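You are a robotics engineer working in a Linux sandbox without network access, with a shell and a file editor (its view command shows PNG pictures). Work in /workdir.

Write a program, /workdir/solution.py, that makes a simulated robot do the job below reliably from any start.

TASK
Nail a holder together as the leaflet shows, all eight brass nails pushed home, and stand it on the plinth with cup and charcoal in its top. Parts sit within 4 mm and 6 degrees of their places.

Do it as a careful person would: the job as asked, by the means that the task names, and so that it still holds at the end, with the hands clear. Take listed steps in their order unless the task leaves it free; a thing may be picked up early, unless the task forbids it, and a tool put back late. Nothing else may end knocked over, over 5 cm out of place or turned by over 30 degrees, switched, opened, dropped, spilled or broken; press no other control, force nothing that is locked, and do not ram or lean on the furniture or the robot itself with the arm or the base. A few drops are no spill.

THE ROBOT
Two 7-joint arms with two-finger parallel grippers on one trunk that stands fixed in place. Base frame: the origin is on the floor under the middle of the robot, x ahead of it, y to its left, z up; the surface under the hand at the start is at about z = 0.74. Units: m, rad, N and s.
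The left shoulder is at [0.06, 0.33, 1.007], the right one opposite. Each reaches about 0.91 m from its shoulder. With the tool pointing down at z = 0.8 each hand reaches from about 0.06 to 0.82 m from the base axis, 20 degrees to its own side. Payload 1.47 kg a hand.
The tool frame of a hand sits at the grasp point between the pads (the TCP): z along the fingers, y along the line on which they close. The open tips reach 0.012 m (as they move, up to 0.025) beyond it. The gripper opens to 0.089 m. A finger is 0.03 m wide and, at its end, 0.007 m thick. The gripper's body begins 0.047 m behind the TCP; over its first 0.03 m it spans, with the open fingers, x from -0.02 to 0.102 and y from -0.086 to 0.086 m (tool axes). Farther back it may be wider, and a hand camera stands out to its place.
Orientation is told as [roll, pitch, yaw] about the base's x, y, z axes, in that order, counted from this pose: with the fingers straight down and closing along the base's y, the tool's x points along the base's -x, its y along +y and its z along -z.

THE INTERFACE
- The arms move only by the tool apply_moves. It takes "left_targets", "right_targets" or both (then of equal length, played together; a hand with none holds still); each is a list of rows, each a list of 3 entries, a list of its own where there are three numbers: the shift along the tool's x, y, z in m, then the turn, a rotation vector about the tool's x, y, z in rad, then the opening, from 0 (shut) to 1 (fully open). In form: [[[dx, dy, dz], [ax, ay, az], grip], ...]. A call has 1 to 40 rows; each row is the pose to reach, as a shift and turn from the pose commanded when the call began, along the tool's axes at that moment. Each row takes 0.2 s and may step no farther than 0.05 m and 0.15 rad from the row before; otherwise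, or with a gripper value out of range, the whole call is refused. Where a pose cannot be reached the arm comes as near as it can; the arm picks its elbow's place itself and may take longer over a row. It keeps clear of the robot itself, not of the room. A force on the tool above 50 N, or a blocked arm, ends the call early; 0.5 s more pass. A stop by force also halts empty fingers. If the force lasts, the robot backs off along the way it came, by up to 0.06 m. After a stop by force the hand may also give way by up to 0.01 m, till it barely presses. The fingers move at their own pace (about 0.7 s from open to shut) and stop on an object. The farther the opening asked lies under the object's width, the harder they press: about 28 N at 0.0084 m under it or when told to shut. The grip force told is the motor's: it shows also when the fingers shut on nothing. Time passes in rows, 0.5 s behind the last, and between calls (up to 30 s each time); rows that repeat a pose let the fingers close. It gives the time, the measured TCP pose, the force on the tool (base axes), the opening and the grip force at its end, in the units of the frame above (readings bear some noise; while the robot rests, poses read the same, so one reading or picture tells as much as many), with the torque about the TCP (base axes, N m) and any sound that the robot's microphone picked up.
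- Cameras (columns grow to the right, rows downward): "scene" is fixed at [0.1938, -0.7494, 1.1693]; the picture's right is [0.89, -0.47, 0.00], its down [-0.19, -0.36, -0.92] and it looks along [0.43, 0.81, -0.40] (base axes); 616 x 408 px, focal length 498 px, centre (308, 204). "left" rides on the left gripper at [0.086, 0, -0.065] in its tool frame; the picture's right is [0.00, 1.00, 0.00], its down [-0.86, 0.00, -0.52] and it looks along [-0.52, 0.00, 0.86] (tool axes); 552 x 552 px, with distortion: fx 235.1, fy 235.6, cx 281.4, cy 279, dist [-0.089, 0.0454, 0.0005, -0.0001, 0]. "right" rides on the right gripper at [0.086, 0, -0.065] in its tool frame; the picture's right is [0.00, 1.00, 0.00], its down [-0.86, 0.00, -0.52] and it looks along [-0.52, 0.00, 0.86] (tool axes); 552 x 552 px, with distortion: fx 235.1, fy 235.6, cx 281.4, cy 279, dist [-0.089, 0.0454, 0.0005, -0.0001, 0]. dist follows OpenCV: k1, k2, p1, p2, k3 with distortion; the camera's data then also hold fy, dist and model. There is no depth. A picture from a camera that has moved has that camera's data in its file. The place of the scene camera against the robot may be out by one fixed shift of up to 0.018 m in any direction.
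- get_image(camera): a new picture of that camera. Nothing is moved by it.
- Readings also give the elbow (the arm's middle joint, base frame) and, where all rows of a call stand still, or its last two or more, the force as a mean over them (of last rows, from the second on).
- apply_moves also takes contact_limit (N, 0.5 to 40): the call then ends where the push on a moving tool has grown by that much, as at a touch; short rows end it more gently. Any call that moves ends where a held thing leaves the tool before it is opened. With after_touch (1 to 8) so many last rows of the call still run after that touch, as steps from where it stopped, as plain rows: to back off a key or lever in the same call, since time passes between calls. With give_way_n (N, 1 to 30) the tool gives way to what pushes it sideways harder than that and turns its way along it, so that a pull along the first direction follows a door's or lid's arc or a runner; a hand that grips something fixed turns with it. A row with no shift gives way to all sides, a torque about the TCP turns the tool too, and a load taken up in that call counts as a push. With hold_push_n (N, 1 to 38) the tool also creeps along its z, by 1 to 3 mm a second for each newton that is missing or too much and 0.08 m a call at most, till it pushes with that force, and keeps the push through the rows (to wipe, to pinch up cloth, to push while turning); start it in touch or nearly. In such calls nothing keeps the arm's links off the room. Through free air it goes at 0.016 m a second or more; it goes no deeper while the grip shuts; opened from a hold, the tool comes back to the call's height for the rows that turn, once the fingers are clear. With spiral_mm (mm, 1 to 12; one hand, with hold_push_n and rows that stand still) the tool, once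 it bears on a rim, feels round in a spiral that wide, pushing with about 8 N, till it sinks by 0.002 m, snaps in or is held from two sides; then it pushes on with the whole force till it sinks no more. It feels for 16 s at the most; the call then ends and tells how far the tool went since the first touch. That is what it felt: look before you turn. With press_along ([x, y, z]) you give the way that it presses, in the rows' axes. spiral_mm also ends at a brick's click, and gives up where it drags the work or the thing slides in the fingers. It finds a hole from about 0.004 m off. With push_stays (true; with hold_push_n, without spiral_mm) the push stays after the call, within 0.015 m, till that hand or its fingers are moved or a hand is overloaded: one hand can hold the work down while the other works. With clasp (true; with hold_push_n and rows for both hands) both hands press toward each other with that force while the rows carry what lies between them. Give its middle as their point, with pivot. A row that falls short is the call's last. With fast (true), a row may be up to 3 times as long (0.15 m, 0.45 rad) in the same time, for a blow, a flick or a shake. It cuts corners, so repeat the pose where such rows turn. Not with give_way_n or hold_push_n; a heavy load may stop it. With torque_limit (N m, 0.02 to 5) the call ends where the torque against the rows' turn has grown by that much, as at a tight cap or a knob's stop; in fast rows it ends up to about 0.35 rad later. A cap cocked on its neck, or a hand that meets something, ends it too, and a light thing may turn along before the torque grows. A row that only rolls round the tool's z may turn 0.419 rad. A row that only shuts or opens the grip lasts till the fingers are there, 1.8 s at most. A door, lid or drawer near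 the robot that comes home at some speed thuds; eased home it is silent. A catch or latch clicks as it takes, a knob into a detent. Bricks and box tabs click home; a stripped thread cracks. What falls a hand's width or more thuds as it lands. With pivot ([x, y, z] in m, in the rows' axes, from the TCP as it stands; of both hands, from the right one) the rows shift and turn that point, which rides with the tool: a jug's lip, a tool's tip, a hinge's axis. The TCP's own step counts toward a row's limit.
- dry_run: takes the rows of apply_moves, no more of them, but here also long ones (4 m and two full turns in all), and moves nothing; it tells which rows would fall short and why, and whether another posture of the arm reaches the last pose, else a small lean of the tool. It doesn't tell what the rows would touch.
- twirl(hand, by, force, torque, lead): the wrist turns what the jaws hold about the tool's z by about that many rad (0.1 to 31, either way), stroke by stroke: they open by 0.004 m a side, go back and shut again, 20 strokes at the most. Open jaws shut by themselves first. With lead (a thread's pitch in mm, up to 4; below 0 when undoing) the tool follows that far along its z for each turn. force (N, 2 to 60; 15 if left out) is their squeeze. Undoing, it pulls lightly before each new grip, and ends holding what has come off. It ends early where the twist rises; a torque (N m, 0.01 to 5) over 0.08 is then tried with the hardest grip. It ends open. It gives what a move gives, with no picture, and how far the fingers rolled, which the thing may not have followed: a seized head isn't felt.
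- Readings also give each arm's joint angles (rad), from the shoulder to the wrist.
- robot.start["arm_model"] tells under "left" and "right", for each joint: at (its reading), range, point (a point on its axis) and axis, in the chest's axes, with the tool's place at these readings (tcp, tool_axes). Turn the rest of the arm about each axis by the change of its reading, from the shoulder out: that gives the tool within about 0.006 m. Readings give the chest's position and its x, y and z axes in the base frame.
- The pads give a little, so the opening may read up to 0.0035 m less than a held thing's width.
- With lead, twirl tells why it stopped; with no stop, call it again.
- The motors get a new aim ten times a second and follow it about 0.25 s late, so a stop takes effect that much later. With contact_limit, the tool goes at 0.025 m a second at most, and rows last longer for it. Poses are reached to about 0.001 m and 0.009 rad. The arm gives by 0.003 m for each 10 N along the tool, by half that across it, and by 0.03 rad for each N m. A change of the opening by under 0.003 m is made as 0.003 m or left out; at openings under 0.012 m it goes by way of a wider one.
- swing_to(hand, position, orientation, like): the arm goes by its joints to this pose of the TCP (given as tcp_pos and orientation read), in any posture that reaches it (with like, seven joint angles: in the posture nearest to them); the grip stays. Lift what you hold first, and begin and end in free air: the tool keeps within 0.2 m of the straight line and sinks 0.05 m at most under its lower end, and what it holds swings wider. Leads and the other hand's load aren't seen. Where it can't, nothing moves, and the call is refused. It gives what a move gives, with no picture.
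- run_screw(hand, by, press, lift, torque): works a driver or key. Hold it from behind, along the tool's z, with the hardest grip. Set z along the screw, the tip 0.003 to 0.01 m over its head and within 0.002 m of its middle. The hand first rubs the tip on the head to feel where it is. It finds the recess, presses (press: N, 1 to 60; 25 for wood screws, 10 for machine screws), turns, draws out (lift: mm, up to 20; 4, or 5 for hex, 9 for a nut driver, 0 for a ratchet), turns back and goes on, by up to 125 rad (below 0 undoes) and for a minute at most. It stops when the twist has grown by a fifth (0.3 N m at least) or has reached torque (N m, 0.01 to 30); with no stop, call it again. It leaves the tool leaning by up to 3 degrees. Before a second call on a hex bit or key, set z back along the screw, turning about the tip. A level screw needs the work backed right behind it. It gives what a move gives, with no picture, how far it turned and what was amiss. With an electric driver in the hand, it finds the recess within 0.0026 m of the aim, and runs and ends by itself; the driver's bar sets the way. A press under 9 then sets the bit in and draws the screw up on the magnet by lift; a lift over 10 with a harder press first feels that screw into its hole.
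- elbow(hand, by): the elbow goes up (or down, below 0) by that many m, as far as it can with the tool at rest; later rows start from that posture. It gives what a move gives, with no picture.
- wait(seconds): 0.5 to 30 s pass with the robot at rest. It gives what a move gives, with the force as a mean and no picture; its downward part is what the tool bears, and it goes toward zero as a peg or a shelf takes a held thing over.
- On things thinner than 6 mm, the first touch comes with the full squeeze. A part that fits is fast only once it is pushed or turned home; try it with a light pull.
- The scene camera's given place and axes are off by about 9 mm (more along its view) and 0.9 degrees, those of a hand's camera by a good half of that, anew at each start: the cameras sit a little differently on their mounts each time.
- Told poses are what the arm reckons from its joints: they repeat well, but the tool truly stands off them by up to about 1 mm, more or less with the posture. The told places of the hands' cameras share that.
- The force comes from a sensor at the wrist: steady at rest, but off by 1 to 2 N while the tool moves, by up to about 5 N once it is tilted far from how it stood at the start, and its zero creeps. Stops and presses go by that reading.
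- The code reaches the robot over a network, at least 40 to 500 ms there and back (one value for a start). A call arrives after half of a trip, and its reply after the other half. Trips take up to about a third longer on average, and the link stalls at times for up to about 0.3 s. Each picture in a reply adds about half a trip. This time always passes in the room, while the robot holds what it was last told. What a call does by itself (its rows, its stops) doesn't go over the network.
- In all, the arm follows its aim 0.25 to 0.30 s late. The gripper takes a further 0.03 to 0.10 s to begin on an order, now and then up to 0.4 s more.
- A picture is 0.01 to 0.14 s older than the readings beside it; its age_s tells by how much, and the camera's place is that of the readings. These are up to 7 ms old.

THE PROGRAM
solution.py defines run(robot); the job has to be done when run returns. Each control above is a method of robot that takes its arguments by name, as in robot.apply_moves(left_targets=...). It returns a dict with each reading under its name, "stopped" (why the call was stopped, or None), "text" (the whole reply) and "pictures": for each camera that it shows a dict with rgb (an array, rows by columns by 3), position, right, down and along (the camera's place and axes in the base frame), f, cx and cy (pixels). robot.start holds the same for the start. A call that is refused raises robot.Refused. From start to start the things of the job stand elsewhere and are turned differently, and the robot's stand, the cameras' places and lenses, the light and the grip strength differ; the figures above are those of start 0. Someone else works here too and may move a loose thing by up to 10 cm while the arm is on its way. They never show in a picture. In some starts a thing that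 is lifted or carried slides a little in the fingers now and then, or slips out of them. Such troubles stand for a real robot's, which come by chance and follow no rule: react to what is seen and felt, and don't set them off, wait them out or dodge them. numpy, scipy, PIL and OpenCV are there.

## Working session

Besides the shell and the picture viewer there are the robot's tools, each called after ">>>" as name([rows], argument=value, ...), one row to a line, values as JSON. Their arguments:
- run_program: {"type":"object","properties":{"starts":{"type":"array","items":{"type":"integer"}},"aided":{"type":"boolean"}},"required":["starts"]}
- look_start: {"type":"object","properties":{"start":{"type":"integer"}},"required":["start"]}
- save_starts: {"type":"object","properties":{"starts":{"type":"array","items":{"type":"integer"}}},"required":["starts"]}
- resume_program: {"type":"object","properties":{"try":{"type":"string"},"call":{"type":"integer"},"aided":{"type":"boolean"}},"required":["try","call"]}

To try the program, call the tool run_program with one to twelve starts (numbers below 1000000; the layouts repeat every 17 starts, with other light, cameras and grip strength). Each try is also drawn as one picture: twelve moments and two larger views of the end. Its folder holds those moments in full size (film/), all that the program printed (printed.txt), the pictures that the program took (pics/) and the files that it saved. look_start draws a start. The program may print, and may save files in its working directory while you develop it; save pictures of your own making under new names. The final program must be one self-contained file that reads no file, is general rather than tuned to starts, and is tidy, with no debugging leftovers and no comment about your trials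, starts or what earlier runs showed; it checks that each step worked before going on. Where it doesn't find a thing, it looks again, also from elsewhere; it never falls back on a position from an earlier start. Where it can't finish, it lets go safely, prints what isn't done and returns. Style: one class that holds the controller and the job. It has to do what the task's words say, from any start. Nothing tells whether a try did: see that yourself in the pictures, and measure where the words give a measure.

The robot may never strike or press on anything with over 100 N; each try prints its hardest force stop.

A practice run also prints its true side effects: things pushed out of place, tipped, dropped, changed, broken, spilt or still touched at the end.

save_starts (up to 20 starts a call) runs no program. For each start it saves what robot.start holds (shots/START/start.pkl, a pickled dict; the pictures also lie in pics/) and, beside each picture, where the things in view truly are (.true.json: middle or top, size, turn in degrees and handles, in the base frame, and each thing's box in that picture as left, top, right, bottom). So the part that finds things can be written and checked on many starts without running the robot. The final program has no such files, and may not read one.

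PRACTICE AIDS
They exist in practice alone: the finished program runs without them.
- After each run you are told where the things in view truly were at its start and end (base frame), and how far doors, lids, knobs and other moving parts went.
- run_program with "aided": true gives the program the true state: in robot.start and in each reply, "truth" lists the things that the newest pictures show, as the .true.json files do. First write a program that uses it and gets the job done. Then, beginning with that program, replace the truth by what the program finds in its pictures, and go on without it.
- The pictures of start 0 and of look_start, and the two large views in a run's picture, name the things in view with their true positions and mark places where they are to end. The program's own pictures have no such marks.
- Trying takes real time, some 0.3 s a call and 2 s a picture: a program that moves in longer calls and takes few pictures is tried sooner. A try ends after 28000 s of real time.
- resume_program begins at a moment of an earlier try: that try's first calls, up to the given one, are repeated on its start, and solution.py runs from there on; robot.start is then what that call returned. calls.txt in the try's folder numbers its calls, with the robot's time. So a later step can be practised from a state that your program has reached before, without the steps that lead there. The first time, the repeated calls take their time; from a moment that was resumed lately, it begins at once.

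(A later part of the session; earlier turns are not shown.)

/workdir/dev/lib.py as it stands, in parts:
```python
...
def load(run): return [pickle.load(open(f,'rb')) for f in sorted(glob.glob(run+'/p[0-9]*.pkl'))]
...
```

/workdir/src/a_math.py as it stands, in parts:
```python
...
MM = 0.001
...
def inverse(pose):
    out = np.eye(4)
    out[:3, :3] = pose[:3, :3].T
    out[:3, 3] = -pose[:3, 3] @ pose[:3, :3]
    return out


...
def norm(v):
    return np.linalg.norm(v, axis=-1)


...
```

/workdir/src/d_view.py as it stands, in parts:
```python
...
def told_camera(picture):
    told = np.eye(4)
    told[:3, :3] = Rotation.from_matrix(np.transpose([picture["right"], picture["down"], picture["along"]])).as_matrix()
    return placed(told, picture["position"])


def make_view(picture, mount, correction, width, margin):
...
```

View /workdir/tmp/m.png

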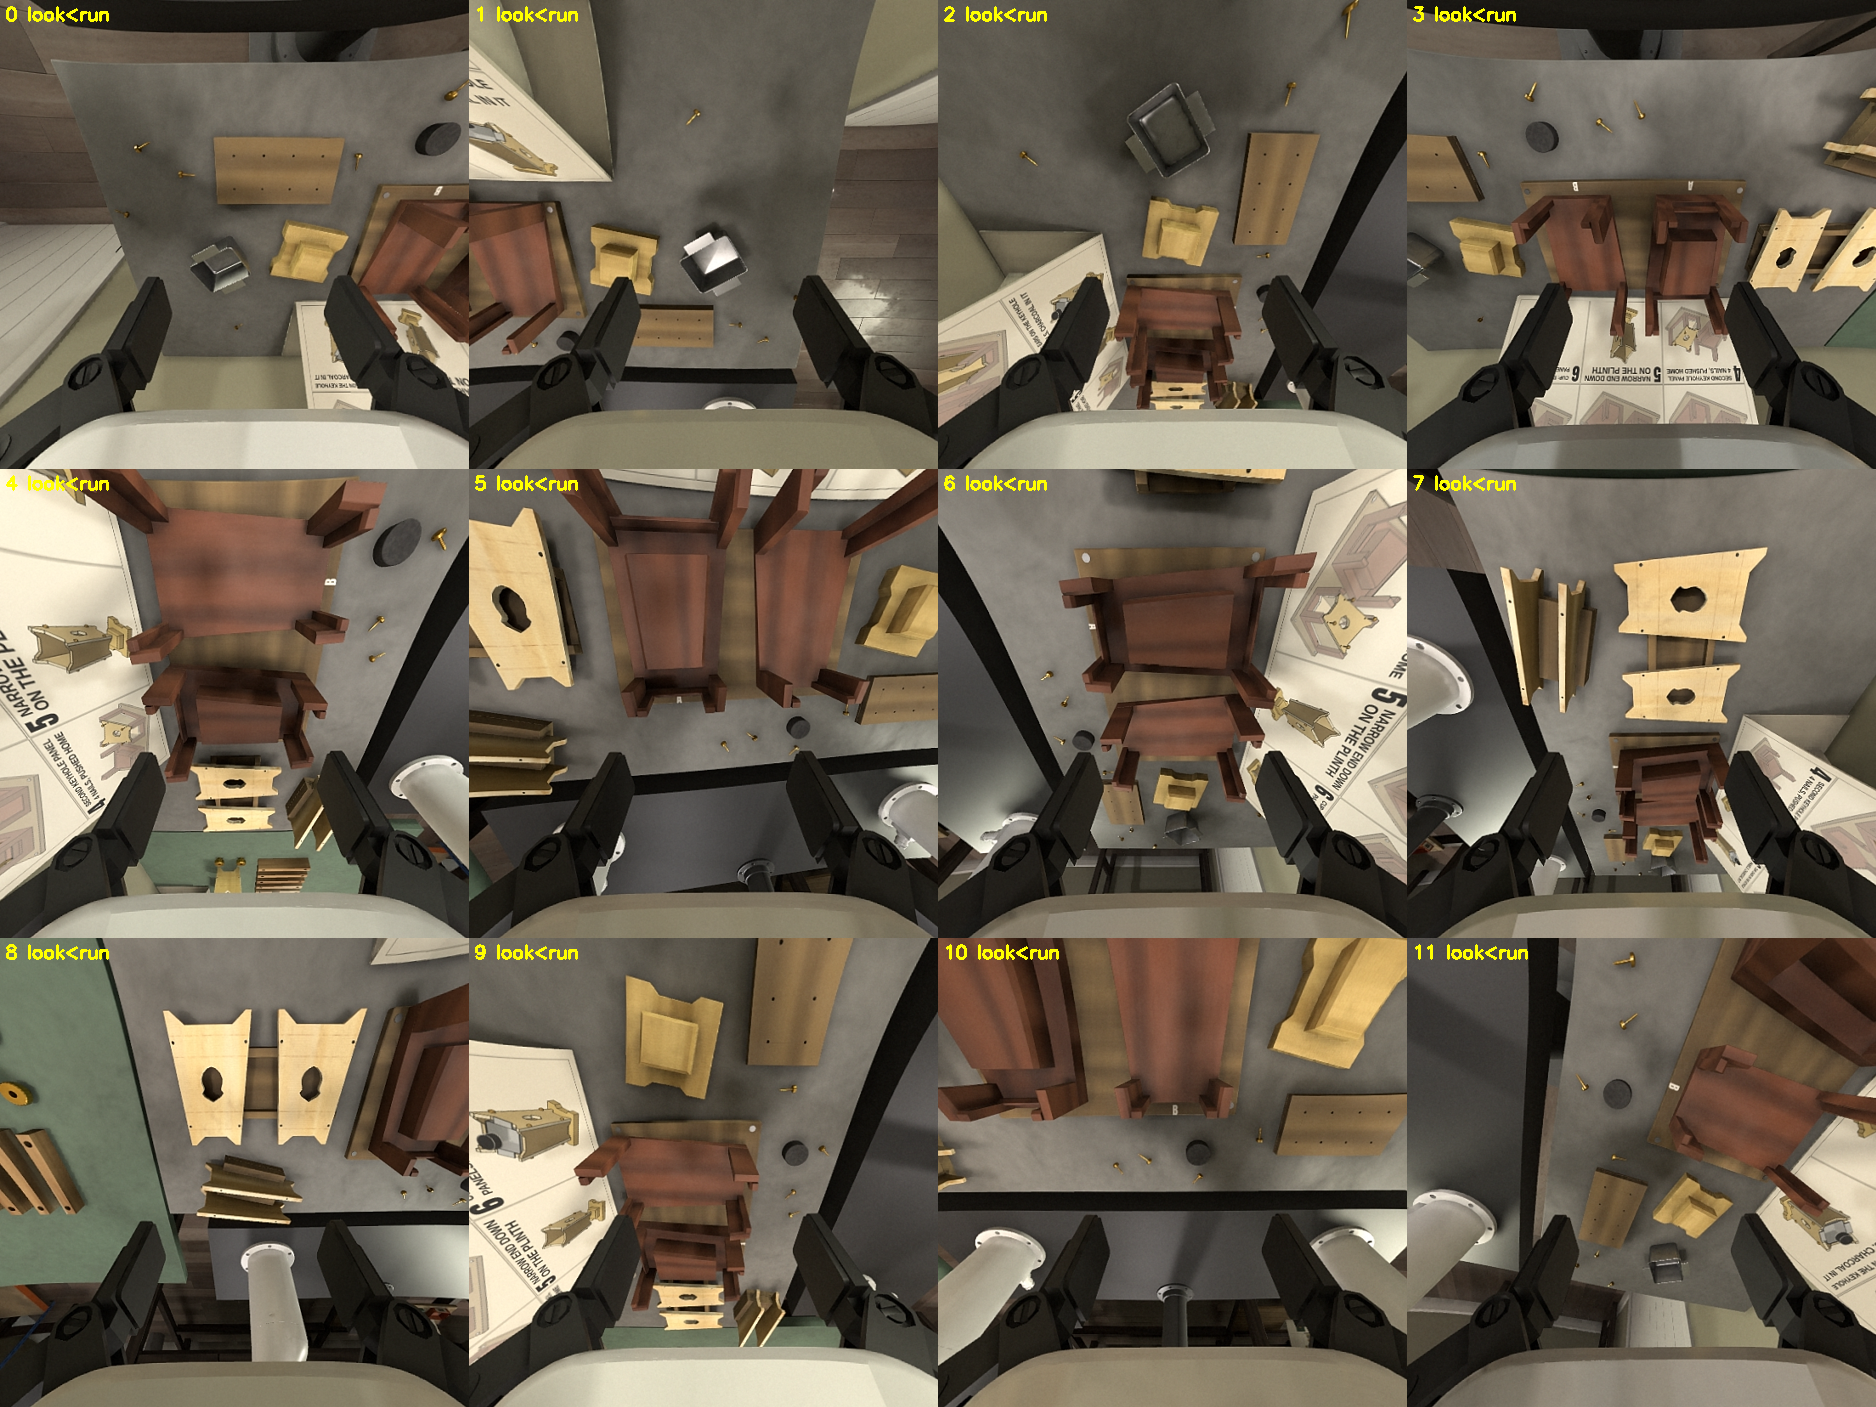

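>>> run_program(starts=[0,1,2,3,4,5,7,8], aided=true)

```text
start 0: the program ran to its end; ended at 40 s after 24 calls; force stops 0; side effects: none; picture: runs/006_start0/film.png
truly, at the start (base frame, m): small plinth middle [0.582, -0.112, 0.76], turned -143.0 degrees; drilled side panel middle [0.466, 0.355, 0.78], turned -90.0 degrees; drilled side panel middle [0.418, 0.355, 0.78], turned -90.0 degrees; drilled keyhole panel middle [0.603, 0.369, 0.764], turned 173.0 degrees; drilled keyhole panel middle [0.618, 0.493, 0.764], turned 173.0 degrees; tin cup middle [0.433, -0.009, 0.76], turned 56.0 degrees; charcoal tablet middle [0.487, -0.308, 0.748], turned 15.0 degrees; brass dome nail middle [0.419, -0.341, 0.744], turned 139.0 degrees; brass dome nail middle [0.769, -0.264, 0.744], turned -87.0 degrees; brass dome nail middle [0.659, -0.259, 0.744], turned 104.0 degrees; brass dome nail middle [0.396, 0.097, 0.744], turned -157.0 degrees; brass dome nail middle [0.663, -0.347, 0.744], turned -26.0 degrees; brass dome nail middle [0.427, 0.167, 0.744], turned 12.0 degrees; brass dome nail middle [0.605, -0.25, 0.744], turned -136.0 degrees; nail block middle [0.462, -0.17, 0.746], turned -90.0 degrees; slotted block middle [0.442, 0.355, 0.754], turned -90.0 degrees
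truly, at the end (base frame, m): small plinth middle [0.582, -0.112, 0.76], turned -143.0 degrees; drilled side panel middle [0.466, 0.355, 0.78], turned -90.0 degrees; drilled side panel middle [0.418, 0.355, 0.78], turned -90.0 degrees; drilled keyhole panel middle [0.603, 0.369, 0.764], turned 173.0 degrees; drilled keyhole panel middle [0.618, 0.493, 0.764], turned 173.0 degrees; tin cup middle [0.433, -0.009, 0.76], turned 56.0 degrees; charcoal tablet middle [0.487, -0.308, 0.748], turned 15.0 degrees; brass dome nail middle [0.419, -0.341, 0.744], turned 139.0 degrees; brass dome nail middle [0.769, -0.264, 0.744], turned -87.0 degrees; brass dome nail middle [0.659, -0.259, 0.744], turned 104.0 degrees; brass dome nail middle [0.396, 0.097, 0.744], turned -157.0 degrees; brass dome nail middle [0.663, -0.347, 0.744], turned -26.0 degrees; brass dome nail middle [0.427, 0.167, 0.744], turned 12.0 degrees; brass dome nail middle [0.605, -0.25, 0.744], turned -136.0 degrees; slotted block middle [0.442, 0.355, 0.754], turned -90.0 degrees; nail block middle [0.462, -0.17, 0.746], turned -90.0 degrees
real 32

start 1: the program ran to its end; ended at 40 s after 24 calls; force stops 0; side effects: none; picture: runs/006_start1/film.png
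truly, at the start (base frame, m): small plinth middle [0.607, -0.075, 0.76], turned -90.0 degrees; drilled side panel middle [0.441, 0.482, 0.78], turned -88.0 degrees; drilled side panel middle [0.393, 0.481, 0.78], turned -88.0 degrees; drilled keyhole panel middle [0.702, 0.436, 0.764], turned -152.0 degrees; drilled keyhole panel middle [0.642, 0.546, 0.764], turned -152.0 degrees; tin cup middle [0.574, -0.222, 0.76], turned 88.0 degrees; charcoal tablet middle [0.461, -0.274, 0.748], turned -50.0 degrees; brass dome nail middle [0.4, 0.079, 0.744], turned -108.0 degrees; brass dome nail middle [0.522, -0.311, 0.744], turned 138.0 degrees; brass dome nail middle [0.524, -0.069, 0.744], turned -119.0 degrees; brass dome nail middle [0.389, -0.226, 0.744], turned -62.0 degrees; brass dome nail middle [0.393, 0.031, 0.744], turned -4.0 degrees; brass dome nail middle [0.468, 0.051, 0.744], turned -33.0 degrees; nail block middle [0.462, -0.12, 0.746], turned -90.0 degrees; leaflet middle [0.798, 0.123, 0.873], turned -91.0 degrees
truly, at the end (base frame, m): small plinth middle [0.607, -0.075, 0.76], turned -90.0 degrees; drilled side panel middle [0.441, 0.482, 0.78], turned -88.0 degrees; drilled side panel middle [0.393, 0.481, 0.78], turned -88.0 degrees; drilled keyhole panel middle [0.702, 0.436, 0.764], turned -152.0 degrees; drilled keyhole panel middle [0.642, 0.546, 0.764], turned -152.0 degrees; tin cup middle [0.574, -0.222, 0.76], turned 88.0 degrees; charcoal tablet middle [0.461, -0.274, 0.748], turned -50.0 degrees; brass dome nail middle [0.4, 0.079, 0.744], turned -108.0 degrees; brass dome nail middle [0.524, -0.069, 0.744], turned -119.0 degrees; brass dome nail middle [0.644, -0.007, 0.744], turned 178.0 degrees; brass dome nail middle [0.393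, 0.031, 0.744], turned -4.0 degrees; brass dome nail middle [0.468, 0.051, 0.744], turned -33.0 degrees; slotted block middle [0.417, 0.481, 0.754], turned -88.0 degrees; nail block middle [0.462, -0.12, 0.746], turned -90.0 degrees; panel rest middle [0.673, 0.489, 0.75], turned -62.0 degrees; leaflet middle [0.798, 0.123, 0.873], turned -91.0 degrees
real 33

start 2: the program ran to its end; ended at 36 s after 24 calls; force stops 0; side effects: none; picture: runs/006_start2/film.png
truly, at the start (base frame, m): small plinth middle [0.564, -0.067, 0.76], turned -80.0 degrees; drilled side panel middle [0.412, 0.458, 0.78], turned -72.0 degrees; drilled side panel middle [0.366, 0.443, 0.78], turned -72.0 degrees; drilled keyhole panel middle [0.55, 0.413, 0.764], turned 180.0 degrees; drilled keyhole panel middle [0.55, 0.538, 0.764], turned 180.0 degrees; tin cup middle [0.633, -0.209, 0.76], turned 63.0 degrees; charcoal tablet middle [0.546, -0.2, 0.748], turned -102.0 degrees; brass dome nail middle [0.521, -0.263, 0.744], turned 100.0 degrees; brass dome nail middle [0.423, -0.254, 0.744], turned 9.0 degrees; brass dome nail middle [0.384, 0.086, 0.744], turned 111.0 degrees; brass dome nail middle [0.476, -0.147, 0.744], turned -92.0 degrees; brass dome nail middle [0.555, -0.15, 0.744], turned 74.0 degrees; brass dome nail middle [0.345, 0.03, 0.744], turned 135.0 degrees; nail block middle [0.412, -0.12, 0.746], turned -90.0 degrees; leaflet middle [0.753, 0.157, 0.873], turned -90.0 degrees; slotted block middle [0.389, 0.451, 0.754], turned -72.0 degrees
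truly, at the end (base frame, m): small plinth middle [0.564, -0.067, 0.76], turned -80.0 degrees; drilled side panel middle [0.412, 0.458, 0.78], turned -72.0 degrees; drilled side panel middle [0.366, 0.443, 0.78], turned -72.0 degrees; drilled keyhole panel middle [0.55, 0.413, 0.764], turned 180.0 degrees; drilled keyhole panel middle [0.55, 0.538, 0.764], turned 180.0 degrees; tin cup middle [0.633, -0.209, 0.76], turned 63.0 degrees; charcoal tablet middle [0.546, -0.2, 0.748], turned -102.0 degrees; brass dome nail middle [0.384, 0.086, 0.744], turned 111.0 degrees; brass dome nail middle [0.609, 0.011, 0.744], turned -12.0 degrees; brass dome nail middle [0.476, -0.147, 0.744], turned -92.0 degrees; brass dome nail middle [0.555, -0.15, 0.744], turned 74.0 degrees; brass dome nail middle [0.629, 0.096, 0.744], turned -116.0 degrees; brass dome nail middle [0.345, 0.03, 0.744], turned 135.0 degrees; slotted block middle [0.389, 0.451, 0.754], turned -72.0 degrees; nail block middle [0.412, -0.12, 0.746], turned -90.0 degrees; panel rest middle [0.55, 0.473, 0.75], turned -90.0 degrees
real 32

start 3: the program ran to its end; ended at 31 s after 24 calls; force stops 0; side effects: none; picture: runs/006_start3/film.png
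truly, at the start (base frame, m): small plinth middle [0.663, -0.139, 0.76], turned 70.0 degrees; drilled side panel middle [0.515, 0.335, 0.78], turned -74.0 degrees; drilled side panel middle [0.469, 0.322, 0.78], turned -74.0 degrees; drilled keyhole panel middle [0.642, 0.291, 0.764], turned 179.0 degrees; drilled keyhole panel middle [0.644, 0.416, 0.764], turned 179.0 degrees; tin cup middle [0.669, -0.343, 0.76], turned 102.0 degrees; charcoal tablet middle [0.576, -0.337, 0.748], turned 176.0 degrees; brass dome nail middle [0.436, -0.114, 0.744], turned -171.0 degrees; brass dome nail middle [0.433, -0.318, 0.744], turned -173.0 degrees; brass dome nail middle [0.457, -0.171, 0.744], turned 82.0 degrees; brass dome nail middle [0.595, -0.278, 0.744], turned 109.0 degrees; brass dome nail middle [0.478, 0.081, 0.744], turned -156.0 degrees; brass dome nail middle [0.458, -0.213, 0.744], turned -114.0 degrees; brass dome nail middle [0.573, -0.115, 0.744], turned -175.0 degrees; nail block middle [0.512, -0.22, 0.746], turned -90.0 degrees; slotted block middle [0.492, 0.329, 0.754], turned -74.0 degrees
truly, at the end (base frame, m): small plinth middle [0.663, -0.139, 0.76], turned 70.0 degrees; drilled side panel middle [0.515, 0.335, 0.78], turned -74.0 degrees; drilled side panel middle [0.469, 0.322, 0.78], turned -74.0 degrees; drilled keyhole panel middle [0.642, 0.291, 0.764], turned 179.0 degrees; drilled keyhole panel middle [0.644, 0.416, 0.764], turned 179.0 degrees; tin cup middle [0.669, -0.343, 0.76], turned 102.0 degrees; charcoal tablet middle [0.576, -0.337, 0.748], turned 176.0 degrees; brass dome nail middle [0.436, -0.114, 0.744], turned -171.0 degrees; brass dome nail middle [0.457, -0.171, 0.744], turned 82.0 degrees; brass dome nail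 middle [0.595, -0.278, 0.744], turned 109.0 degrees; brass dome nail middle [0.478, 0.081, 0.744], turned -156.0 degrees; brass dome nail middle [0.458, -0.213, 0.744], turned -114.0 degrees; brass dome nail middle [0.729, -0.225, 0.744], turned -52.0 degrees; brass dome nail middle [0.573, -0.115, 0.744], turned -175.0 degrees; slotted block middle [0.492, 0.329, 0.754], turned -74.0 degrees; panel rest middle [0.643, 0.351, 0.75], turned -91.0 degrees
real 28

start 4: the program ran to its end; ended at 33 s after 24 calls; force stops 0; side effects: none; picture: runs/006_start4/film.png
truly, at the start (base frame, m): small plinth middle [0.305, 0.037, 0.76], turned -8.0 degrees; drilled side panel middle [0.359, 0.286, 0.78], turned -99.0 degrees; drilled side panel middle [0.312, 0.294, 0.78], turned -99.0 degrees; drilled keyhole panel middle [0.498, 0.289, 0.764], turned 179.0 degrees; drilled keyhole panel middle [0.5, 0.414, 0.764], turned 179.0 degrees; tin cup middle [0.602, -0.26, 0.76], turned -100.0 degrees; charcoal tablet middle [0.302, -0.4, 0.748], turned -149.0 degrees; brass dome nail middle [0.527, -0.173, 0.744], turned -132.0 degrees; brass dome nail middle [0.291, -0.293, 0.744], turned -16.0 degrees; brass dome nail middle [0.439, -0.459, 0.744], turned 161.0 degrees; brass dome nail middle [0.533, -0.225, 0.744], turned 133.0 degrees; brass dome nail middle [0.47, -0.223, 0.744], turned 168.0 degrees; brass dome nail middle [0.441, -0.168, 0.744], turned -63.0 degrees; brass dome nail middle [0.441, -0.268, 0.744], turned 112.0 degrees; brass dome nail middle [0.668, -0.354, 0.744], turned 66.0 degrees; leaflet middle [0.699, 0.044, 0.873], turned -89.0 degrees
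truly, at the end (base frame, m): small plinth middle [0.305, 0.037, 0.76], turned -8.0 degrees; drilled side panel middle [0.359, 0.286, 0.78], turned -99.0 degrees; drilled side panel middle [0.312, 0.294, 0.78], turned -99.0 degrees; drilled keyhole panel middle [0.498, 0.289, 0.764], turned 179.0 degrees; drilled keyhole panel middle [0.5, 0.414, 0.764], turned 179.0 degrees; tin cup middle [0.602, -0.26, 0.76], turned -100.0 degrees; charcoal tablet middle [0.302, -0.4, 0.748], turned -149.0 degrees; brass dome nail middle [0.527, -0.173, 0.744], turned -132.0 degrees; brass dome nail middle [0.291, -0.293, 0.744], turned -16.0 degrees; brass dome nail middle [0.439, -0.459, 0.744], turned 161.0 degrees; brass dome nail middle [0.533, -0.225, 0.744], turned 133.0 degrees; brass dome nail middle [0.47, -0.223, 0.744], turned 168.0 degrees; brass dome nail middle [0.441, -0.168, 0.744], turned -63.0 degrees; brass dome nail middle [0.441, -0.268, 0.744], turned 112.0 degrees; brass dome nail middle [0.668, -0.354, 0.744], turned 66.0 degrees; slotted block middle [0.335, 0.29, 0.754], turned -99.0 degrees
real 29

start 5: the program ran to its end; ended at 35 s after 24 calls; force stops 0; side effects: none; picture: runs/006_start5/film.png
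truly, at the start (base frame, m): small plinth middle [0.504, -0.115, 0.76], turned 163.0 degrees; drilled side panel middle [0.352, 0.428, 0.78], turned -81.0 degrees; drilled side panel middle [0.304, 0.421, 0.78], turned -81.0 degrees; drilled keyhole panel middle [0.474, 0.342, 0.764], turned 180.0 degrees; drilled keyhole panel middle [0.475, 0.467, 0.764], turned 180.0 degrees; tin cup middle [0.49, -0.268, 0.76], turned -102.0 degrees; charcoal tablet middle [0.566, -0.285, 0.748], turned 1.0 degrees; brass dome nail middle [0.336, -0.018, 0.744], turned 91.0 degrees; brass dome nail middle [0.281, 0.126, 0.744], turned -56.0 degrees; brass dome nail middle [0.29, -0.113, 0.744], turned 168.0 degrees; brass dome nail middle [0.288, 0.015, 0.744], turned -150.0 degrees; brass dome nail middle [0.337, -0.072, 0.744], turned 64.0 degrees; brass dome nail middle [0.355, -0.322, 0.744], turned 171.0 degrees; brass dome nail middle [0.381, -0.107, 0.744], turned 59.0 degrees; leaflet middle [0.694, 0.096, 0.873], turned -92.0 degrees; nail block middle [0.361, -0.243, 0.746], turned -90.0 degrees
truly, at the end (base frame, m): small plinth middle [0.504, -0.115, 0.76], turned 163.0 degrees; drilled side panel middle [0.352, 0.428, 0.78], turned -81.0 degrees; drilled side panel middle [0.304, 0.421, 0.78], turned -81.0 degrees; drilled keyhole panel middle [0.474, 0.342, 0.764], turned 180.0 degrees; drilled keyhole panel middle [0.475, 0.467, 0.764], turned 180.0 degrees; tin cup middle [0.49, -0.268, 0.76], turned -102.0 degrees; charcoal tablet middle [0.566, -0.285, 0.748], turned 1.0 degrees; brass dome nail middle [0.336, -0.018, 0.744], turned 91.0 degrees; brass dome nail middle [0.281, 0.126, 0.744], turned -56.0 degrees; brass dome nail middle [0.29, -0.113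, 0.744], turned 168.0 degrees; brass dome nail middle [0.288, 0.015, 0.744], turned -150.0 degrees; brass dome nail middle [0.337, -0.072, 0.744], turned 64.0 degrees; brass dome nail middle [0.381, -0.107, 0.744], turned 59.0 degrees; slotted block middle [0.328, 0.424, 0.754], turned -81.0 degrees; panel rest middle [0.475, 0.402, 0.75], turned -90.0 degrees; nail block middle [0.361, -0.243, 0.746], turned -90.0 degrees
real 30

start 7: the program ran to its end; ended at 38 s after 24 calls; force stops 0; side effects: none; picture: runs/006_start7/film.png
truly, at the start (base frame, m): small plinth middle [0.554, -0.366, 0.76], turned 125.0 degrees; drilled side panel middle [0.335, 0.212, 0.78], turned -90.0 degrees; drilled side panel middle [0.287, 0.211, 0.78], turned -90.0 degrees; drilled keyhole panel middle [0.531, 0.297, 0.764], turned -179.0 degrees; drilled keyhole panel middle [0.529, 0.422, 0.764], turned -179.0 degrees; tin cup middle [0.31, -0.447, 0.76], turned -51.0 degrees; charcoal tablet middle [0.305, -0.149, 0.748], turned -34.0 degrees; brass dome nail middle [0.333, -0.028, 0.744], turned 120.0 degrees; brass dome nail middle [0.444, -0.348, 0.744], turned -159.0 degrees; brass dome nail middle [0.434, -0.407, 0.744], turned 148.0 degrees; brass dome nail middle [0.282, -0.205, 0.744], turned 149.0 degrees; brass dome nail middle [0.459, -0.247, 0.744], turned 76.0 degrees; brass dome nail middle [0.346, 0.036, 0.744], turned -70.0 degrees; brass dome nail middle [0.557, -0.265, 0.744], turned -73.0 degrees; brass dome nail middle [0.504, -0.27, 0.744], turned 52.0 degrees; leaflet middle [0.697, -0.001, 0.873], turned -90.0 degrees
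truly, at the end (base frame, m): small plinth middle [0.554, -0.366, 0.76], turned 125.0 degrees; drilled side panel middle [0.335, 0.212, 0.78], turned -90.0 degrees; drilled side panel middle [0.287, 0.211, 0.78], turned -90.0 degrees; drilled keyhole panel middle [0.531, 0.297, 0.764], turned -179.0 degrees; drilled keyhole panel middle [0.529, 0.422, 0.764], turned -179.0 degrees; tin cup middle [0.31, -0.447, 0.76], turned -51.0 degrees; charcoal tablet middle [0.305, -0.149, 0.748], turned -34.0 degrees; brass dome nail middle [0.333, -0.028, 0.744], turned 120.0 degrees; brass dome nail middle [0.444, -0.348, 0.744], turned -159.0 degrees; brass dome nail middle [0.434, -0.407, 0.744], turned 148.0 degrees; brass dome nail middle [0.282, -0.205, 0.744], turned 149.0 degrees; brass dome nail middle [0.459, -0.247, 0.744], turned 76.0 degrees; brass dome nail middle [0.346, 0.036, 0.744], turned -70.0 degrees; brass dome nail middle [0.557, -0.265, 0.744], turned -73.0 degrees; brass dome nail middle [0.504, -0.27, 0.744], turned 52.0 degrees; nail block middle [0.362, -0.27, 0.746], turned -90.0 degrees
real 31

start 8: the program ran to its end; ended at 34 s after 24 calls; force stops 0; side effects: none; picture: runs/006_start8/film.png
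truly, at the start (base frame, m): small plinth middle [0.579, -0.049, 0.76], turned 25.0 degrees; drilled side panel middle [0.454, 0.499, 0.78], turned -98.0 degrees; drilled side panel middle [0.406, 0.506, 0.78], turned -98.0 degrees; drilled keyhole panel middle [0.622, 0.491, 0.764], turned -167.0 degrees; drilled keyhole panel middle [0.595, 0.613, 0.764], turned -167.0 degrees; tin cup middle [0.48, -0.244, 0.76], turned 152.0 degrees; charcoal tablet middle [0.663, -0.2, 0.748], turned 134.0 degrees; brass dome nail middle [0.384, -0.089, 0.744], turned 168.0 degrees; brass dome nail middle [0.408, 0.142, 0.744], turned 91.0 degrees; brass dome nail middle [0.579, -0.165, 0.744], turned -121.0 degrees; brass dome nail middle [0.395, 0.179, 0.744], turned -130.0 degrees; brass dome nail middle [0.396, -0.149, 0.744], turned -124.0 degrees; brass dome nail middle [0.468, 0.156, 0.744], turned 64.0 degrees; nail block middle [0.462, -0.07, 0.746], turned -90.0 degrees; leaflet middle [0.786, 0.197, 0.873], turned -90.0 degrees; slotted block middle [0.43, 0.503, 0.754], turned -98.0 degrees
truly, at the end (base frame, m): small plinth middle [0.579, -0.049, 0.76], turned 25.0 degrees; drilled side panel middle [0.454, 0.499, 0.78], turned -98.0 degrees; drilled side panel middle [0.406, 0.506, 0.78], turned -98.0 degrees; drilled keyhole panel middle [0.622, 0.491, 0.764], turned -167.0 degrees; drilled keyhole panel middle [0.595, 0.613, 0.764], turned -167.0 degrees; tin cup middle [0.48, -0.244, 0.76], turned 152.0 degrees; charcoal tablet middle [0.663, -0.2, 0.748], turned 134.0 degrees; brass dome nail middle [0.384, -0.089, 0.744], turned 168.0 degrees; brass dome nail middle [0.408, 0.142, 0.744], turned 91.0 degrees; brass dome nail middle [0.643, 0.06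, 0.744], turned 38.0 degrees; brass dome nail middle [0.395, 0.179, 0.744], turned -130.0 degrees; brass dome nail middle [0.468, 0.156, 0.744], turned 64.0 degrees; brass dome nail middle [0.674, -0.043, 0.744], turned 82.0 degrees; slotted block middle [0.43, 0.503, 0.754], turned -98.0 degrees; nail block middle [0.462, -0.07, 0.746], turned -90.0 degrees; panel rest middle [0.609, 0.55, 0.75], turned -77.0 degrees
real 30
```

>>> run_program(starts=[9,10,11,13,14,15,16], aided=true)

```text
start 9: the program ran to its end; ended at 37 s after 24 calls; force stops 0; side effects: none; picture: runs/007_start9/film.png
truly, at the start (base frame, m): small plinth middle [0.553, -0.188, 0.76], turned -77.0 degrees; drilled side panel middle [0.414, 0.326, 0.78], turned -104.0 degrees; drilled side panel middle [0.367, 0.338, 0.78], turned -104.0 degrees; drilled keyhole panel middle [0.558, 0.344, 0.764], turned 170.0 degrees; drilled keyhole panel middle [0.58, 0.467, 0.764], turned 170.0 degrees; tin cup middle [0.642, -0.362, 0.76], turned 169.0 degrees; charcoal tablet middle [0.455, -0.393, 0.748], turned 168.0 degrees; brass dome nail middle [0.387, 0.049, 0.744], turned 7.0 degrees; brass dome nail middle [0.411, -0.363, 0.744], turned 56.0 degrees; brass dome nail middle [0.351, 0.01, 0.744], turned -23.0 degrees; brass dome nail middle [0.353, -0.35, 0.744], turned 29.0 degrees; brass dome nail middle [0.342, -0.306, 0.744], turned -82.0 degrees; brass dome nail middle [0.39, -0.083, 0.744], turned -47.0 degrees; nail block middle [0.412, -0.22, 0.746], turned -90.0 degrees; leaflet middle [0.746, 0.04, 0.873], turned -90.0 degrees; slotted block middle [0.39, 0.332, 0.754], turned -104.0 degrees
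truly, at the end (base frame, m): small plinth middle [0.553, -0.188, 0.76], turned -77.0 degrees; drilled side panel middle [0.414, 0.326, 0.78], turned -104.0 degrees; drilled side panel middle [0.367, 0.338, 0.78], turned -104.0 degrees; drilled keyhole panel middle [0.558, 0.344, 0.764], turned 170.0 degrees; drilled keyhole panel middle [0.58, 0.467, 0.764], turned 170.0 degrees; tin cup middle [0.642, -0.362, 0.76], turned 169.0 degrees; charcoal tablet middle [0.455, -0.393, 0.748], turned 168.0 degrees; brass dome nail middle [0.387, 0.049, 0.744], turned 7.0 degrees; brass dome nail middle [0.351, 0.01, 0.744], turned -23.0 degrees; brass dome nail middle [0.39, -0.083, 0.744], turned -47.0 degrees; slotted block middle [0.39, 0.332, 0.754], turned -104.0 degrees; nail block middle [0.412, -0.22, 0.746], turned -90.0 degrees; panel rest middle [0.569, 0.403, 0.75], turned -100.0 degrees; leaflet middle [0.746, 0.04, 0.873], turned -90.0 degrees; short slat middle [0.402, 0.71, 0.753], turned 0.0 degrees; brass thumb nut middle [0.53, 0.7, 0.747], turned -90.0 degrees
real 32

start 10: the program ran to its end; ended at 33 s after 24 calls; force stops 0; side effects: none; picture: runs/007_start10/film.png
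truly, at the start (base frame, m): small plinth middle [0.576, -0.227, 0.76], turned -96.0 degrees; drilled side panel middle [0.47, 0.322, 0.78], turned -98.0 degrees; drilled side panel middle [0.423, 0.328, 0.78], turned -98.0 degrees; drilled keyhole panel middle [0.628, 0.295, 0.764], turned -169.0 degrees; drilled keyhole panel middle [0.603, 0.417, 0.764], turned -169.0 degrees; tin cup middle [0.566, -0.368, 0.76], turned -112.0 degrees; charcoal tablet middle [0.413, -0.065, 0.748], turned 28.0 degrees; brass dome nail middle [0.555, -0.468, 0.744], turned -173.0 degrees; brass dome nail middle [0.641, -0.38, 0.744], turned -63.0 degrees; brass dome nail middle [0.683, -0.445, 0.744], turned 176.0 degrees; nail block middle [0.462, -0.27, 0.746], turned -90.0 degrees; slotted block middle [0.447, 0.325, 0.754], turned -98.0 degrees
truly, at the end (base frame, m): small plinth middle [0.576, -0.227, 0.76], turned -96.0 degrees; drilled side panel middle [0.47, 0.322, 0.78], turned -98.0 degrees; drilled side panel middle [0.423, 0.328, 0.78], turned -98.0 degrees; drilled keyhole panel middle [0.628, 0.295, 0.764], turned -169.0 degrees; drilled keyhole panel middle [0.603, 0.417, 0.764], turned -169.0 degrees; tin cup middle [0.566, -0.368, 0.76], turned -112.0 degrees; charcoal tablet middle [0.413, -0.065, 0.748], turned 28.0 degrees; brass dome nail middle [0.555, -0.468, 0.744], turned -173.0 degrees; brass dome nail middle [0.641, -0.38, 0.744], turned -63.0 degrees; brass dome nail middle [0.683, -0.445, 0.744], turned 176.0 degrees; brass dome nail middle [0.672, -0.254, 0.744], turned 98.0 degrees; brass dome nail middle [0.673, -0.289, 0.744], turned -168.0 degrees; brass dome nail middle [0.42, -0.01, 0.744], turned 172.0 degrees; slotted block middle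 [0.447, 0.325, 0.754], turned -98.0 degrees; panel rest middle [0.616, 0.353, 0.75], turned -79.0 degrees; nail block middle [0.462, -0.27, 0.746], turned -90.0 degrees
real 30

start 11: the program ran to its end; ended at 35 s after 24 calls; force stops 0; side effects: none; picture: runs/007_start11/film.png
truly, at the start (base frame, m): small plinth middle [0.622, -0.12, 0.76], turned -68.0 degrees; drilled side panel middle [0.455, 0.367, 0.78], turned -74.0 degrees; drilled side panel middle [0.409, 0.354, 0.78], turned -74.0 degrees; drilled keyhole panel middle [0.661, 0.369, 0.764], turned 177.0 degrees; drilled keyhole panel middle [0.667, 0.494, 0.764], turned 177.0 degrees; tin cup middle [0.764, -0.303, 0.76], turned -80.0 degrees; charcoal tablet middle [0.551, -0.22, 0.748], turned -46.0 degrees; brass dome nail middle [0.508, -0.304, 0.744], turned -155.0 degrees; brass dome nail middle [0.437, -0.298, 0.744], turned -67.0 degrees; brass dome nail middle [0.451, -0.05, 0.744], turned 160.0 degrees; brass dome nail middle [0.621, -0.334, 0.744], turned -76.0 degrees; brass dome nail middle [0.513, -0.042, 0.744], turned 134.0 degrees; brass dome nail middle [0.394, -0.017, 0.744], turned 137.0 degrees; brass dome nail middle [0.394, -0.055, 0.744], turned -99.0 degrees; brass dome nail middle [0.668, -0.254, 0.744], turned 112.0 degrees; slotted block middle [0.432, 0.361, 0.754], turned -74.0 degrees
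truly, at the end (base frame, m): small plinth middle [0.622, -0.12, 0.76], turned -68.0 degrees; drilled side panel middle [0.455, 0.367, 0.78], turned -74.0 degrees; drilled side panel middle [0.409, 0.354, 0.78], turned -74.0 degrees; drilled keyhole panel middle [0.661, 0.369, 0.764], turned 177.0 degrees; drilled keyhole panel middle [0.667, 0.494, 0.764], turned 177.0 degrees; tin cup middle [0.764, -0.303, 0.76], turned -80.0 degrees; charcoal tablet middle [0.551, -0.22, 0.748], turned -46.0 degrees; brass dome nail middle [0.451, -0.05, 0.744], turned 160.0 degrees; brass dome nail middle [0.513, -0.042, 0.744], turned 134.0 degrees; brass dome nail middle [0.394, -0.017, 0.744], turned 137.0 degrees; brass dome nail middle [0.394, -0.055, 0.744], turned -99.0 degrees; slotted block middle [0.432, 0.361, 0.754], turned -74.0 degrees; nail block middle [0.462, -0.17, 0.746], turned -90.0 degrees; panel rest middle [0.664, 0.429, 0.75], turned -93.0 degrees; leaflet middle [0.796, 0.09, 0.873], turned -90.0 degrees; short slat middle [0.452, 0.76, 0.753], turned 0.0 degrees
real 30

start 13: the program ran to its end; ended at 32 s after 24 calls; force stops 0; side effects: none; picture: runs/007_start13/film.png
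truly, at the start (base frame, m): small plinth middle [0.615, -0.002, 0.76], turned -100.0 degrees; drilled side panel middle [0.464, 0.499, 0.78], turned -87.0 degrees; drilled side panel middle [0.416, 0.496, 0.78], turned -87.0 degrees; drilled keyhole panel middle [0.59, 0.445, 0.764], turned -178.0 degrees; drilled keyhole panel middle [0.586, 0.57, 0.764], turned -178.0 degrees; tin cup middle [0.614, -0.116, 0.76], turned -180.0 degrees; charcoal tablet middle [0.764, -0.184, 0.748], turned 31.0 degrees; brass dome nail middle [0.436, 0.034, 0.744], turned -126.0 degrees; brass dome nail middle [0.41, -0.071, 0.744], turned -61.0 degrees; brass dome nail middle [0.438, 0.164, 0.744], turned 141.0 degrees; brass dome nail middle [0.514, 0.049, 0.744], turned -73.0 degrees; brass dome nail middle [0.374, -0.158, 0.744], turned 139.0 degrees; nail block middle [0.462, -0.07, 0.746], turned -90.0 degrees; slotted block middle [0.44, 0.498, 0.754], turned -87.0 degrees; leaflet middle [0.79, 0.203, 0.873], turned -89.0 degrees
truly, at the end (base frame, m): small plinth middle [0.615, -0.002, 0.76], turned -100.0 degrees; drilled side panel middle [0.464, 0.499, 0.78], turned -87.0 degrees; drilled side panel middle [0.416, 0.496, 0.78], turned -87.0 degrees; drilled keyhole panel middle [0.59, 0.445, 0.764], turned -178.0 degrees; drilled keyhole panel middle [0.586, 0.57, 0.764], turned -178.0 degrees; tin cup middle [0.614, -0.116, 0.76], turned -180.0 degrees; charcoal tablet middle [0.764, -0.184, 0.748], turned 31.0 degrees; brass dome nail middle [0.436, 0.034, 0.744], turned -126.0 degrees; brass dome nail middle [0.533, -0.08, 0.744], turned 154.0 degrees; brass dome nail middle [0.41, -0.071, 0.744], turned -61.0 degrees; brass dome nail middle [0.438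, 0.164, 0.744], turned 141.0 degrees; brass dome nail middle [0.514, 0.049, 0.744], turned -73.0 degrees; slotted block middle [0.44, 0.498, 0.754], turned -87.0 degrees; panel rest middle [0.588, 0.505, 0.75], turned -88.0 degrees; nail block middle [0.462, -0.07, 0.746], turned -90.0 degrees; leaflet middle [0.79, 0.203, 0.873], turned -89.0 degrees
truly, parts that move: light switch turns from -8 (shut) to 8 (open) degrees: 8 at the start, 8 to 8 on the way, 8 at the end
real 28

start 14: the program ran to its end; ended at 30 s after 24 calls; force stops 0; side effects: none; picture: runs/007_start14/film.png
truly, at the start (base frame, m): small plinth middle [0.647, -0.223, 0.76], turned -89.0 degrees; drilled side panel middle [0.527, 0.351, 0.78], turned -91.0 degrees; drilled side panel middle [0.479, 0.351, 0.78], turned -91.0 degrees; drilled keyhole panel middle [0.681, 0.275, 0.764], turned 179.0 degrees; drilled keyhole panel middle [0.684, 0.4, 0.764], turned 179.0 degrees; tin cup middle [0.651, -0.368, 0.76], turned 107.0 degrees; charcoal tablet middle [0.807, -0.391, 0.748], turned 48.0 degrees; brass dome nail middle [0.457, -0.122, 0.744], turned -79.0 degrees; brass dome nail middle [0.429, -0.405, 0.744], turned -147.0 degrees; brass dome nail middle [0.514, -0.384, 0.744], turned 12.0 degrees; brass dome nail middle [0.431, -0.074, 0.744], turned 157.0 degrees; brass dome nail middle [0.481, -0.443, 0.744], turned -43.0 degrees; nail block middle [0.512, -0.27, 0.746], turned -90.0 degrees; leaflet middle [0.846, -0.01, 0.873], turned -90.0 degrees; slotted block middle [0.503, 0.351, 0.754], turned -91.0 degrees
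truly, at the end (base frame, m): small plinth middle [0.647, -0.223, 0.76], turned -89.0 degrees; drilled side panel middle [0.527, 0.351, 0.78], turned -91.0 degrees; drilled side panel middle [0.479, 0.351, 0.78], turned -91.0 degrees; drilled keyhole panel middle [0.681, 0.275, 0.764], turned 179.0 degrees; drilled keyhole panel middle [0.684, 0.4, 0.764], turned 179.0 degrees; tin cup middle [0.651, -0.368, 0.76], turned 107.0 degrees; charcoal tablet middle [0.807, -0.391, 0.748], turned 48.0 degrees; brass dome nail middle [0.457, -0.122, 0.744], turned -79.0 degrees; brass dome nail middle [0.722, -0.201, 0.744], turned 137.0 degrees; brass dome nail middle [0.514, -0.384, 0.744], turned 12.0 degrees; brass dome nail middle [0.485, -0.05, 0.744], turned 88.0 degrees; brass dome nail middle [0.431, -0.074, 0.744], turned 157.0 degrees; slotted block middle [0.503, 0.351, 0.754], turned -91.0 degrees; nail block middle [0.512, -0.27, 0.746], turned -90.0 degrees; panel rest middle [0.682, 0.335, 0.75], turned -91.0 degrees; leaflet middle [0.846, -0.01, 0.873], turned -90.0 degrees
real 29

start 15: the program ran to its end; ended at 34 s after 24 calls; force stops 0; side effects: none; picture: runs/007_start15/film.png
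truly, at the start (base frame, m): small plinth middle [0.648, -0.163, 0.76], turned 37.0 degrees; drilled side panel middle [0.503, 0.39, 0.78], turned -67.0 degrees; drilled side panel middle [0.459, 0.371, 0.78], turned -67.0 degrees; drilled keyhole panel middle [0.664, 0.318, 0.764], turned -172.0 degrees; drilled keyhole panel middle [0.647, 0.442, 0.764], turned -172.0 degrees; tin cup middle [0.752, -0.343, 0.76], turned 5.0 degrees; charcoal tablet middle [0.603, -0.37, 0.748], turned -173.0 degrees; brass dome nail middle [0.536, -0.424, 0.744], turned 54.0 degrees; brass dome nail middle [0.467, 0.132, 0.744], turned -37.0 degrees; brass dome nail middle [0.555, -0.113, 0.744], turned -53.0 degrees; brass dome nail middle [0.441, 0.059, 0.744], turned 58.0 degrees; brass dome nail middle [0.505, -0.126, 0.743], turned -172.0 degrees; brass dome nail middle [0.456, -0.345, 0.744], turned 38.0 degrees; brass dome nail middle [0.414, -0.114, 0.744], turned 107.0 degrees; nail block middle [0.506, -0.211, 0.746], turned -84.0 degrees; slotted block middle [0.481, 0.381, 0.754], turned -67.0 degrees
truly, at the end (base frame, m): small plinth middle [0.648, -0.163, 0.76], turned 37.0 degrees; drilled side panel middle [0.503, 0.39, 0.78], turned -67.0 degrees; drilled side panel middle [0.459, 0.371, 0.78], turned -67.0 degrees; drilled keyhole panel middle [0.664, 0.318, 0.764], turned -172.0 degrees; drilled keyhole panel middle [0.647, 0.442, 0.764], turned -172.0 degrees; tin cup middle [0.752, -0.343, 0.76], turned 5.0 degrees; charcoal tablet middle [0.603, -0.37, 0.748], turned -173.0 degrees; brass dome nail middle [0.467, 0.132, 0.744], turned -37.0 degrees; brass dome nail middle [0.555, -0.113, 0.744], turned -53.0 degrees; brass dome nail middle [0.441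, 0.059, 0.744], turned 58.0 degrees; brass dome nail middle [0.505, -0.126, 0.743], turned -172.0 degrees; brass dome nail middle [0.414, -0.114, 0.744], turned 107.0 degrees; slotted block middle [0.481, 0.381, 0.754], turned -67.0 degrees; nail block middle [0.506, -0.211, 0.746], turned -84.0 degrees; panel rest middle [0.656, 0.378, 0.75], turned -82.0 degrees; leaflet middle [0.846, 0.033, 0.873], turned -90.0 degrees
real 29

start 16: the program ran to its end; ended at 32 s after 24 calls; force stops 0; side effects: none; picture: runs/007_start16/film.png
truly, at the start (base frame, m): small plinth middle [0.571, -0.371, 0.76], turned 79.0 degrees; drilled side panel middle [0.51, 0.314, 0.78], turned -79.0 degrees; drilled side panel middle [0.463, 0.305, 0.78], turned -79.0 degrees; drilled keyhole panel middle [0.709, 0.321, 0.764], turned -180.0 degrees; drilled keyhole panel middle [0.708, 0.446, 0.764], turned -180.0 degrees; tin cup middle [0.757, -0.342, 0.76], turned -25.0 degrees; charcoal tablet middle [0.465, -0.074, 0.748], turned -33.0 degrees; brass dome nail middle [0.48, 0.189, 0.744], turned -100.0 degrees; brass dome nail middle [0.6, -0.28, 0.744], turned 175.0 degrees; brass dome nail middle [0.474, 0.013, 0.744], turned 59.0 degrees; brass dome nail middle [0.426, -0.125, 0.744], turned 163.0 degrees; brass dome nail middle [0.433, -0.274, 0.744], turned -73.0 degrees; nail block middle [0.512, -0.22, 0.746], turned -90.0 degrees; slotted block middle [0.487, 0.31, 0.754], turned -79.0 degrees; leaflet middle [0.837, 0.045, 0.873], turned -91.0 degrees
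truly, at the end (base frame, m): small plinth middle [0.571, -0.371, 0.76], turned 79.0 degrees; drilled side panel middle [0.51, 0.314, 0.78], turned -79.0 degrees; drilled side panel middle [0.463, 0.305, 0.78], turned -79.0 degrees; drilled keyhole panel middle [0.709, 0.321, 0.764], turned -180.0 degrees; drilled keyhole panel middle [0.708, 0.446, 0.764], turned -180.0 degrees; tin cup middle [0.757, -0.342, 0.76], turned -25.0 degrees; charcoal tablet middle [0.465, -0.074, 0.748], turned -33.0 degrees; brass dome nail middle [0.48, 0.189, 0.744], turned -100.0 degrees; brass dome nail middle [0.645, -0.155, 0.744], turned -40.0 degrees; brass dome nail middle [0.474, 0.013, 0.744], turned 59.0 degrees; brass dome nail middle [0.638, -0.193, 0.744], turned -14.0 degrees; brass dome nail middle [0.426, -0.125, 0.744], turned 163.0 degrees; brass dome nail middle [0.632, -0.088, 0.744], turned 154.0 degrees; slotted block middle [0.487, 0.31, 0.754], turned -79.0 degrees; nail block middle [0.512, -0.22, 0.746], turned -90.0 degrees; panel rest middle [0.709, 0.381, 0.75], turned -90.0 degrees
real 30
```

```bash
cd /workdir && cat >> dev/lib.py <<'EOF'
def survey_run(s): return sorted(glob.glob('/workdir/runs/00[567]_start%d'%s))[-1]
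def all_truth(P):
    out=[]
    for p in P:
        for t in p['truth'] or []:
            if not any(t['name']==u['name'] and norm(np.array(t['centre'])-u['centre'])<0.004 for u in out): out.append(t)
    return out
def view_of(p,corr=None,margin=None):
    v=make_view(p,inverse(p['tool'])@told_camera(p),inverse(told_camera(p))@p['camera'] if corr is None else corr,p['width'],(margin or 2.5)*MM); v.hand=p['cam']; return v
EOF
cat > dev/t_truth.py <<'EOF'
exec(open('dev/lib.py').read())
for s in range(17):
    P=load(survey_run(s)); T=all_truth(P)
    N=[t for t in T if t['name']=='brass dome nail']
    print(s,len(N),sorted(set(t['name'] for t in T)-{'brass dome nail','small plinth','drilled side panel','drilled keyhole panel','tin cup','charcoal tablet','nail block','slotted block','panel rest','leaflet'}))
print(N[0],N[1]); print([t for t in T if t['name']=='leaflet'])
EOF
python3 dev/t_truth.py
```

```text
0 8 []
1 8 ['short slat']
2 8 []
3 8 []
4 8 []
5 8 []
6 8 []
7 8 []
8 8 []
9 8 ['brass thumb nut', 'short slat']
10 8 ['brass thumb nut', 'short slat']
11 8 ['short slat']
12 8 ['brass thumb nut', 'light switch']
13 8 ['light switch']
14 8 ['short slat']
15 8 []
16 8 []
{'name': 'brass dome nail', 'centre': [0.48, 0.189, 0.744], 'size': [0.009, 0.009, 0.022], 'yaw': -100.0, 'tilt': 90, 'foot_top_z': [0.74, 0.749]} {'name': 'brass dome nail', 'centre': [0.645, -0.155, 0.744], 'size': [0.009, 0.009, 0.022], 'yaw': -40.0, 'tilt': 90, 'foot_top_z': [0.74, 0.749]}
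[]
```

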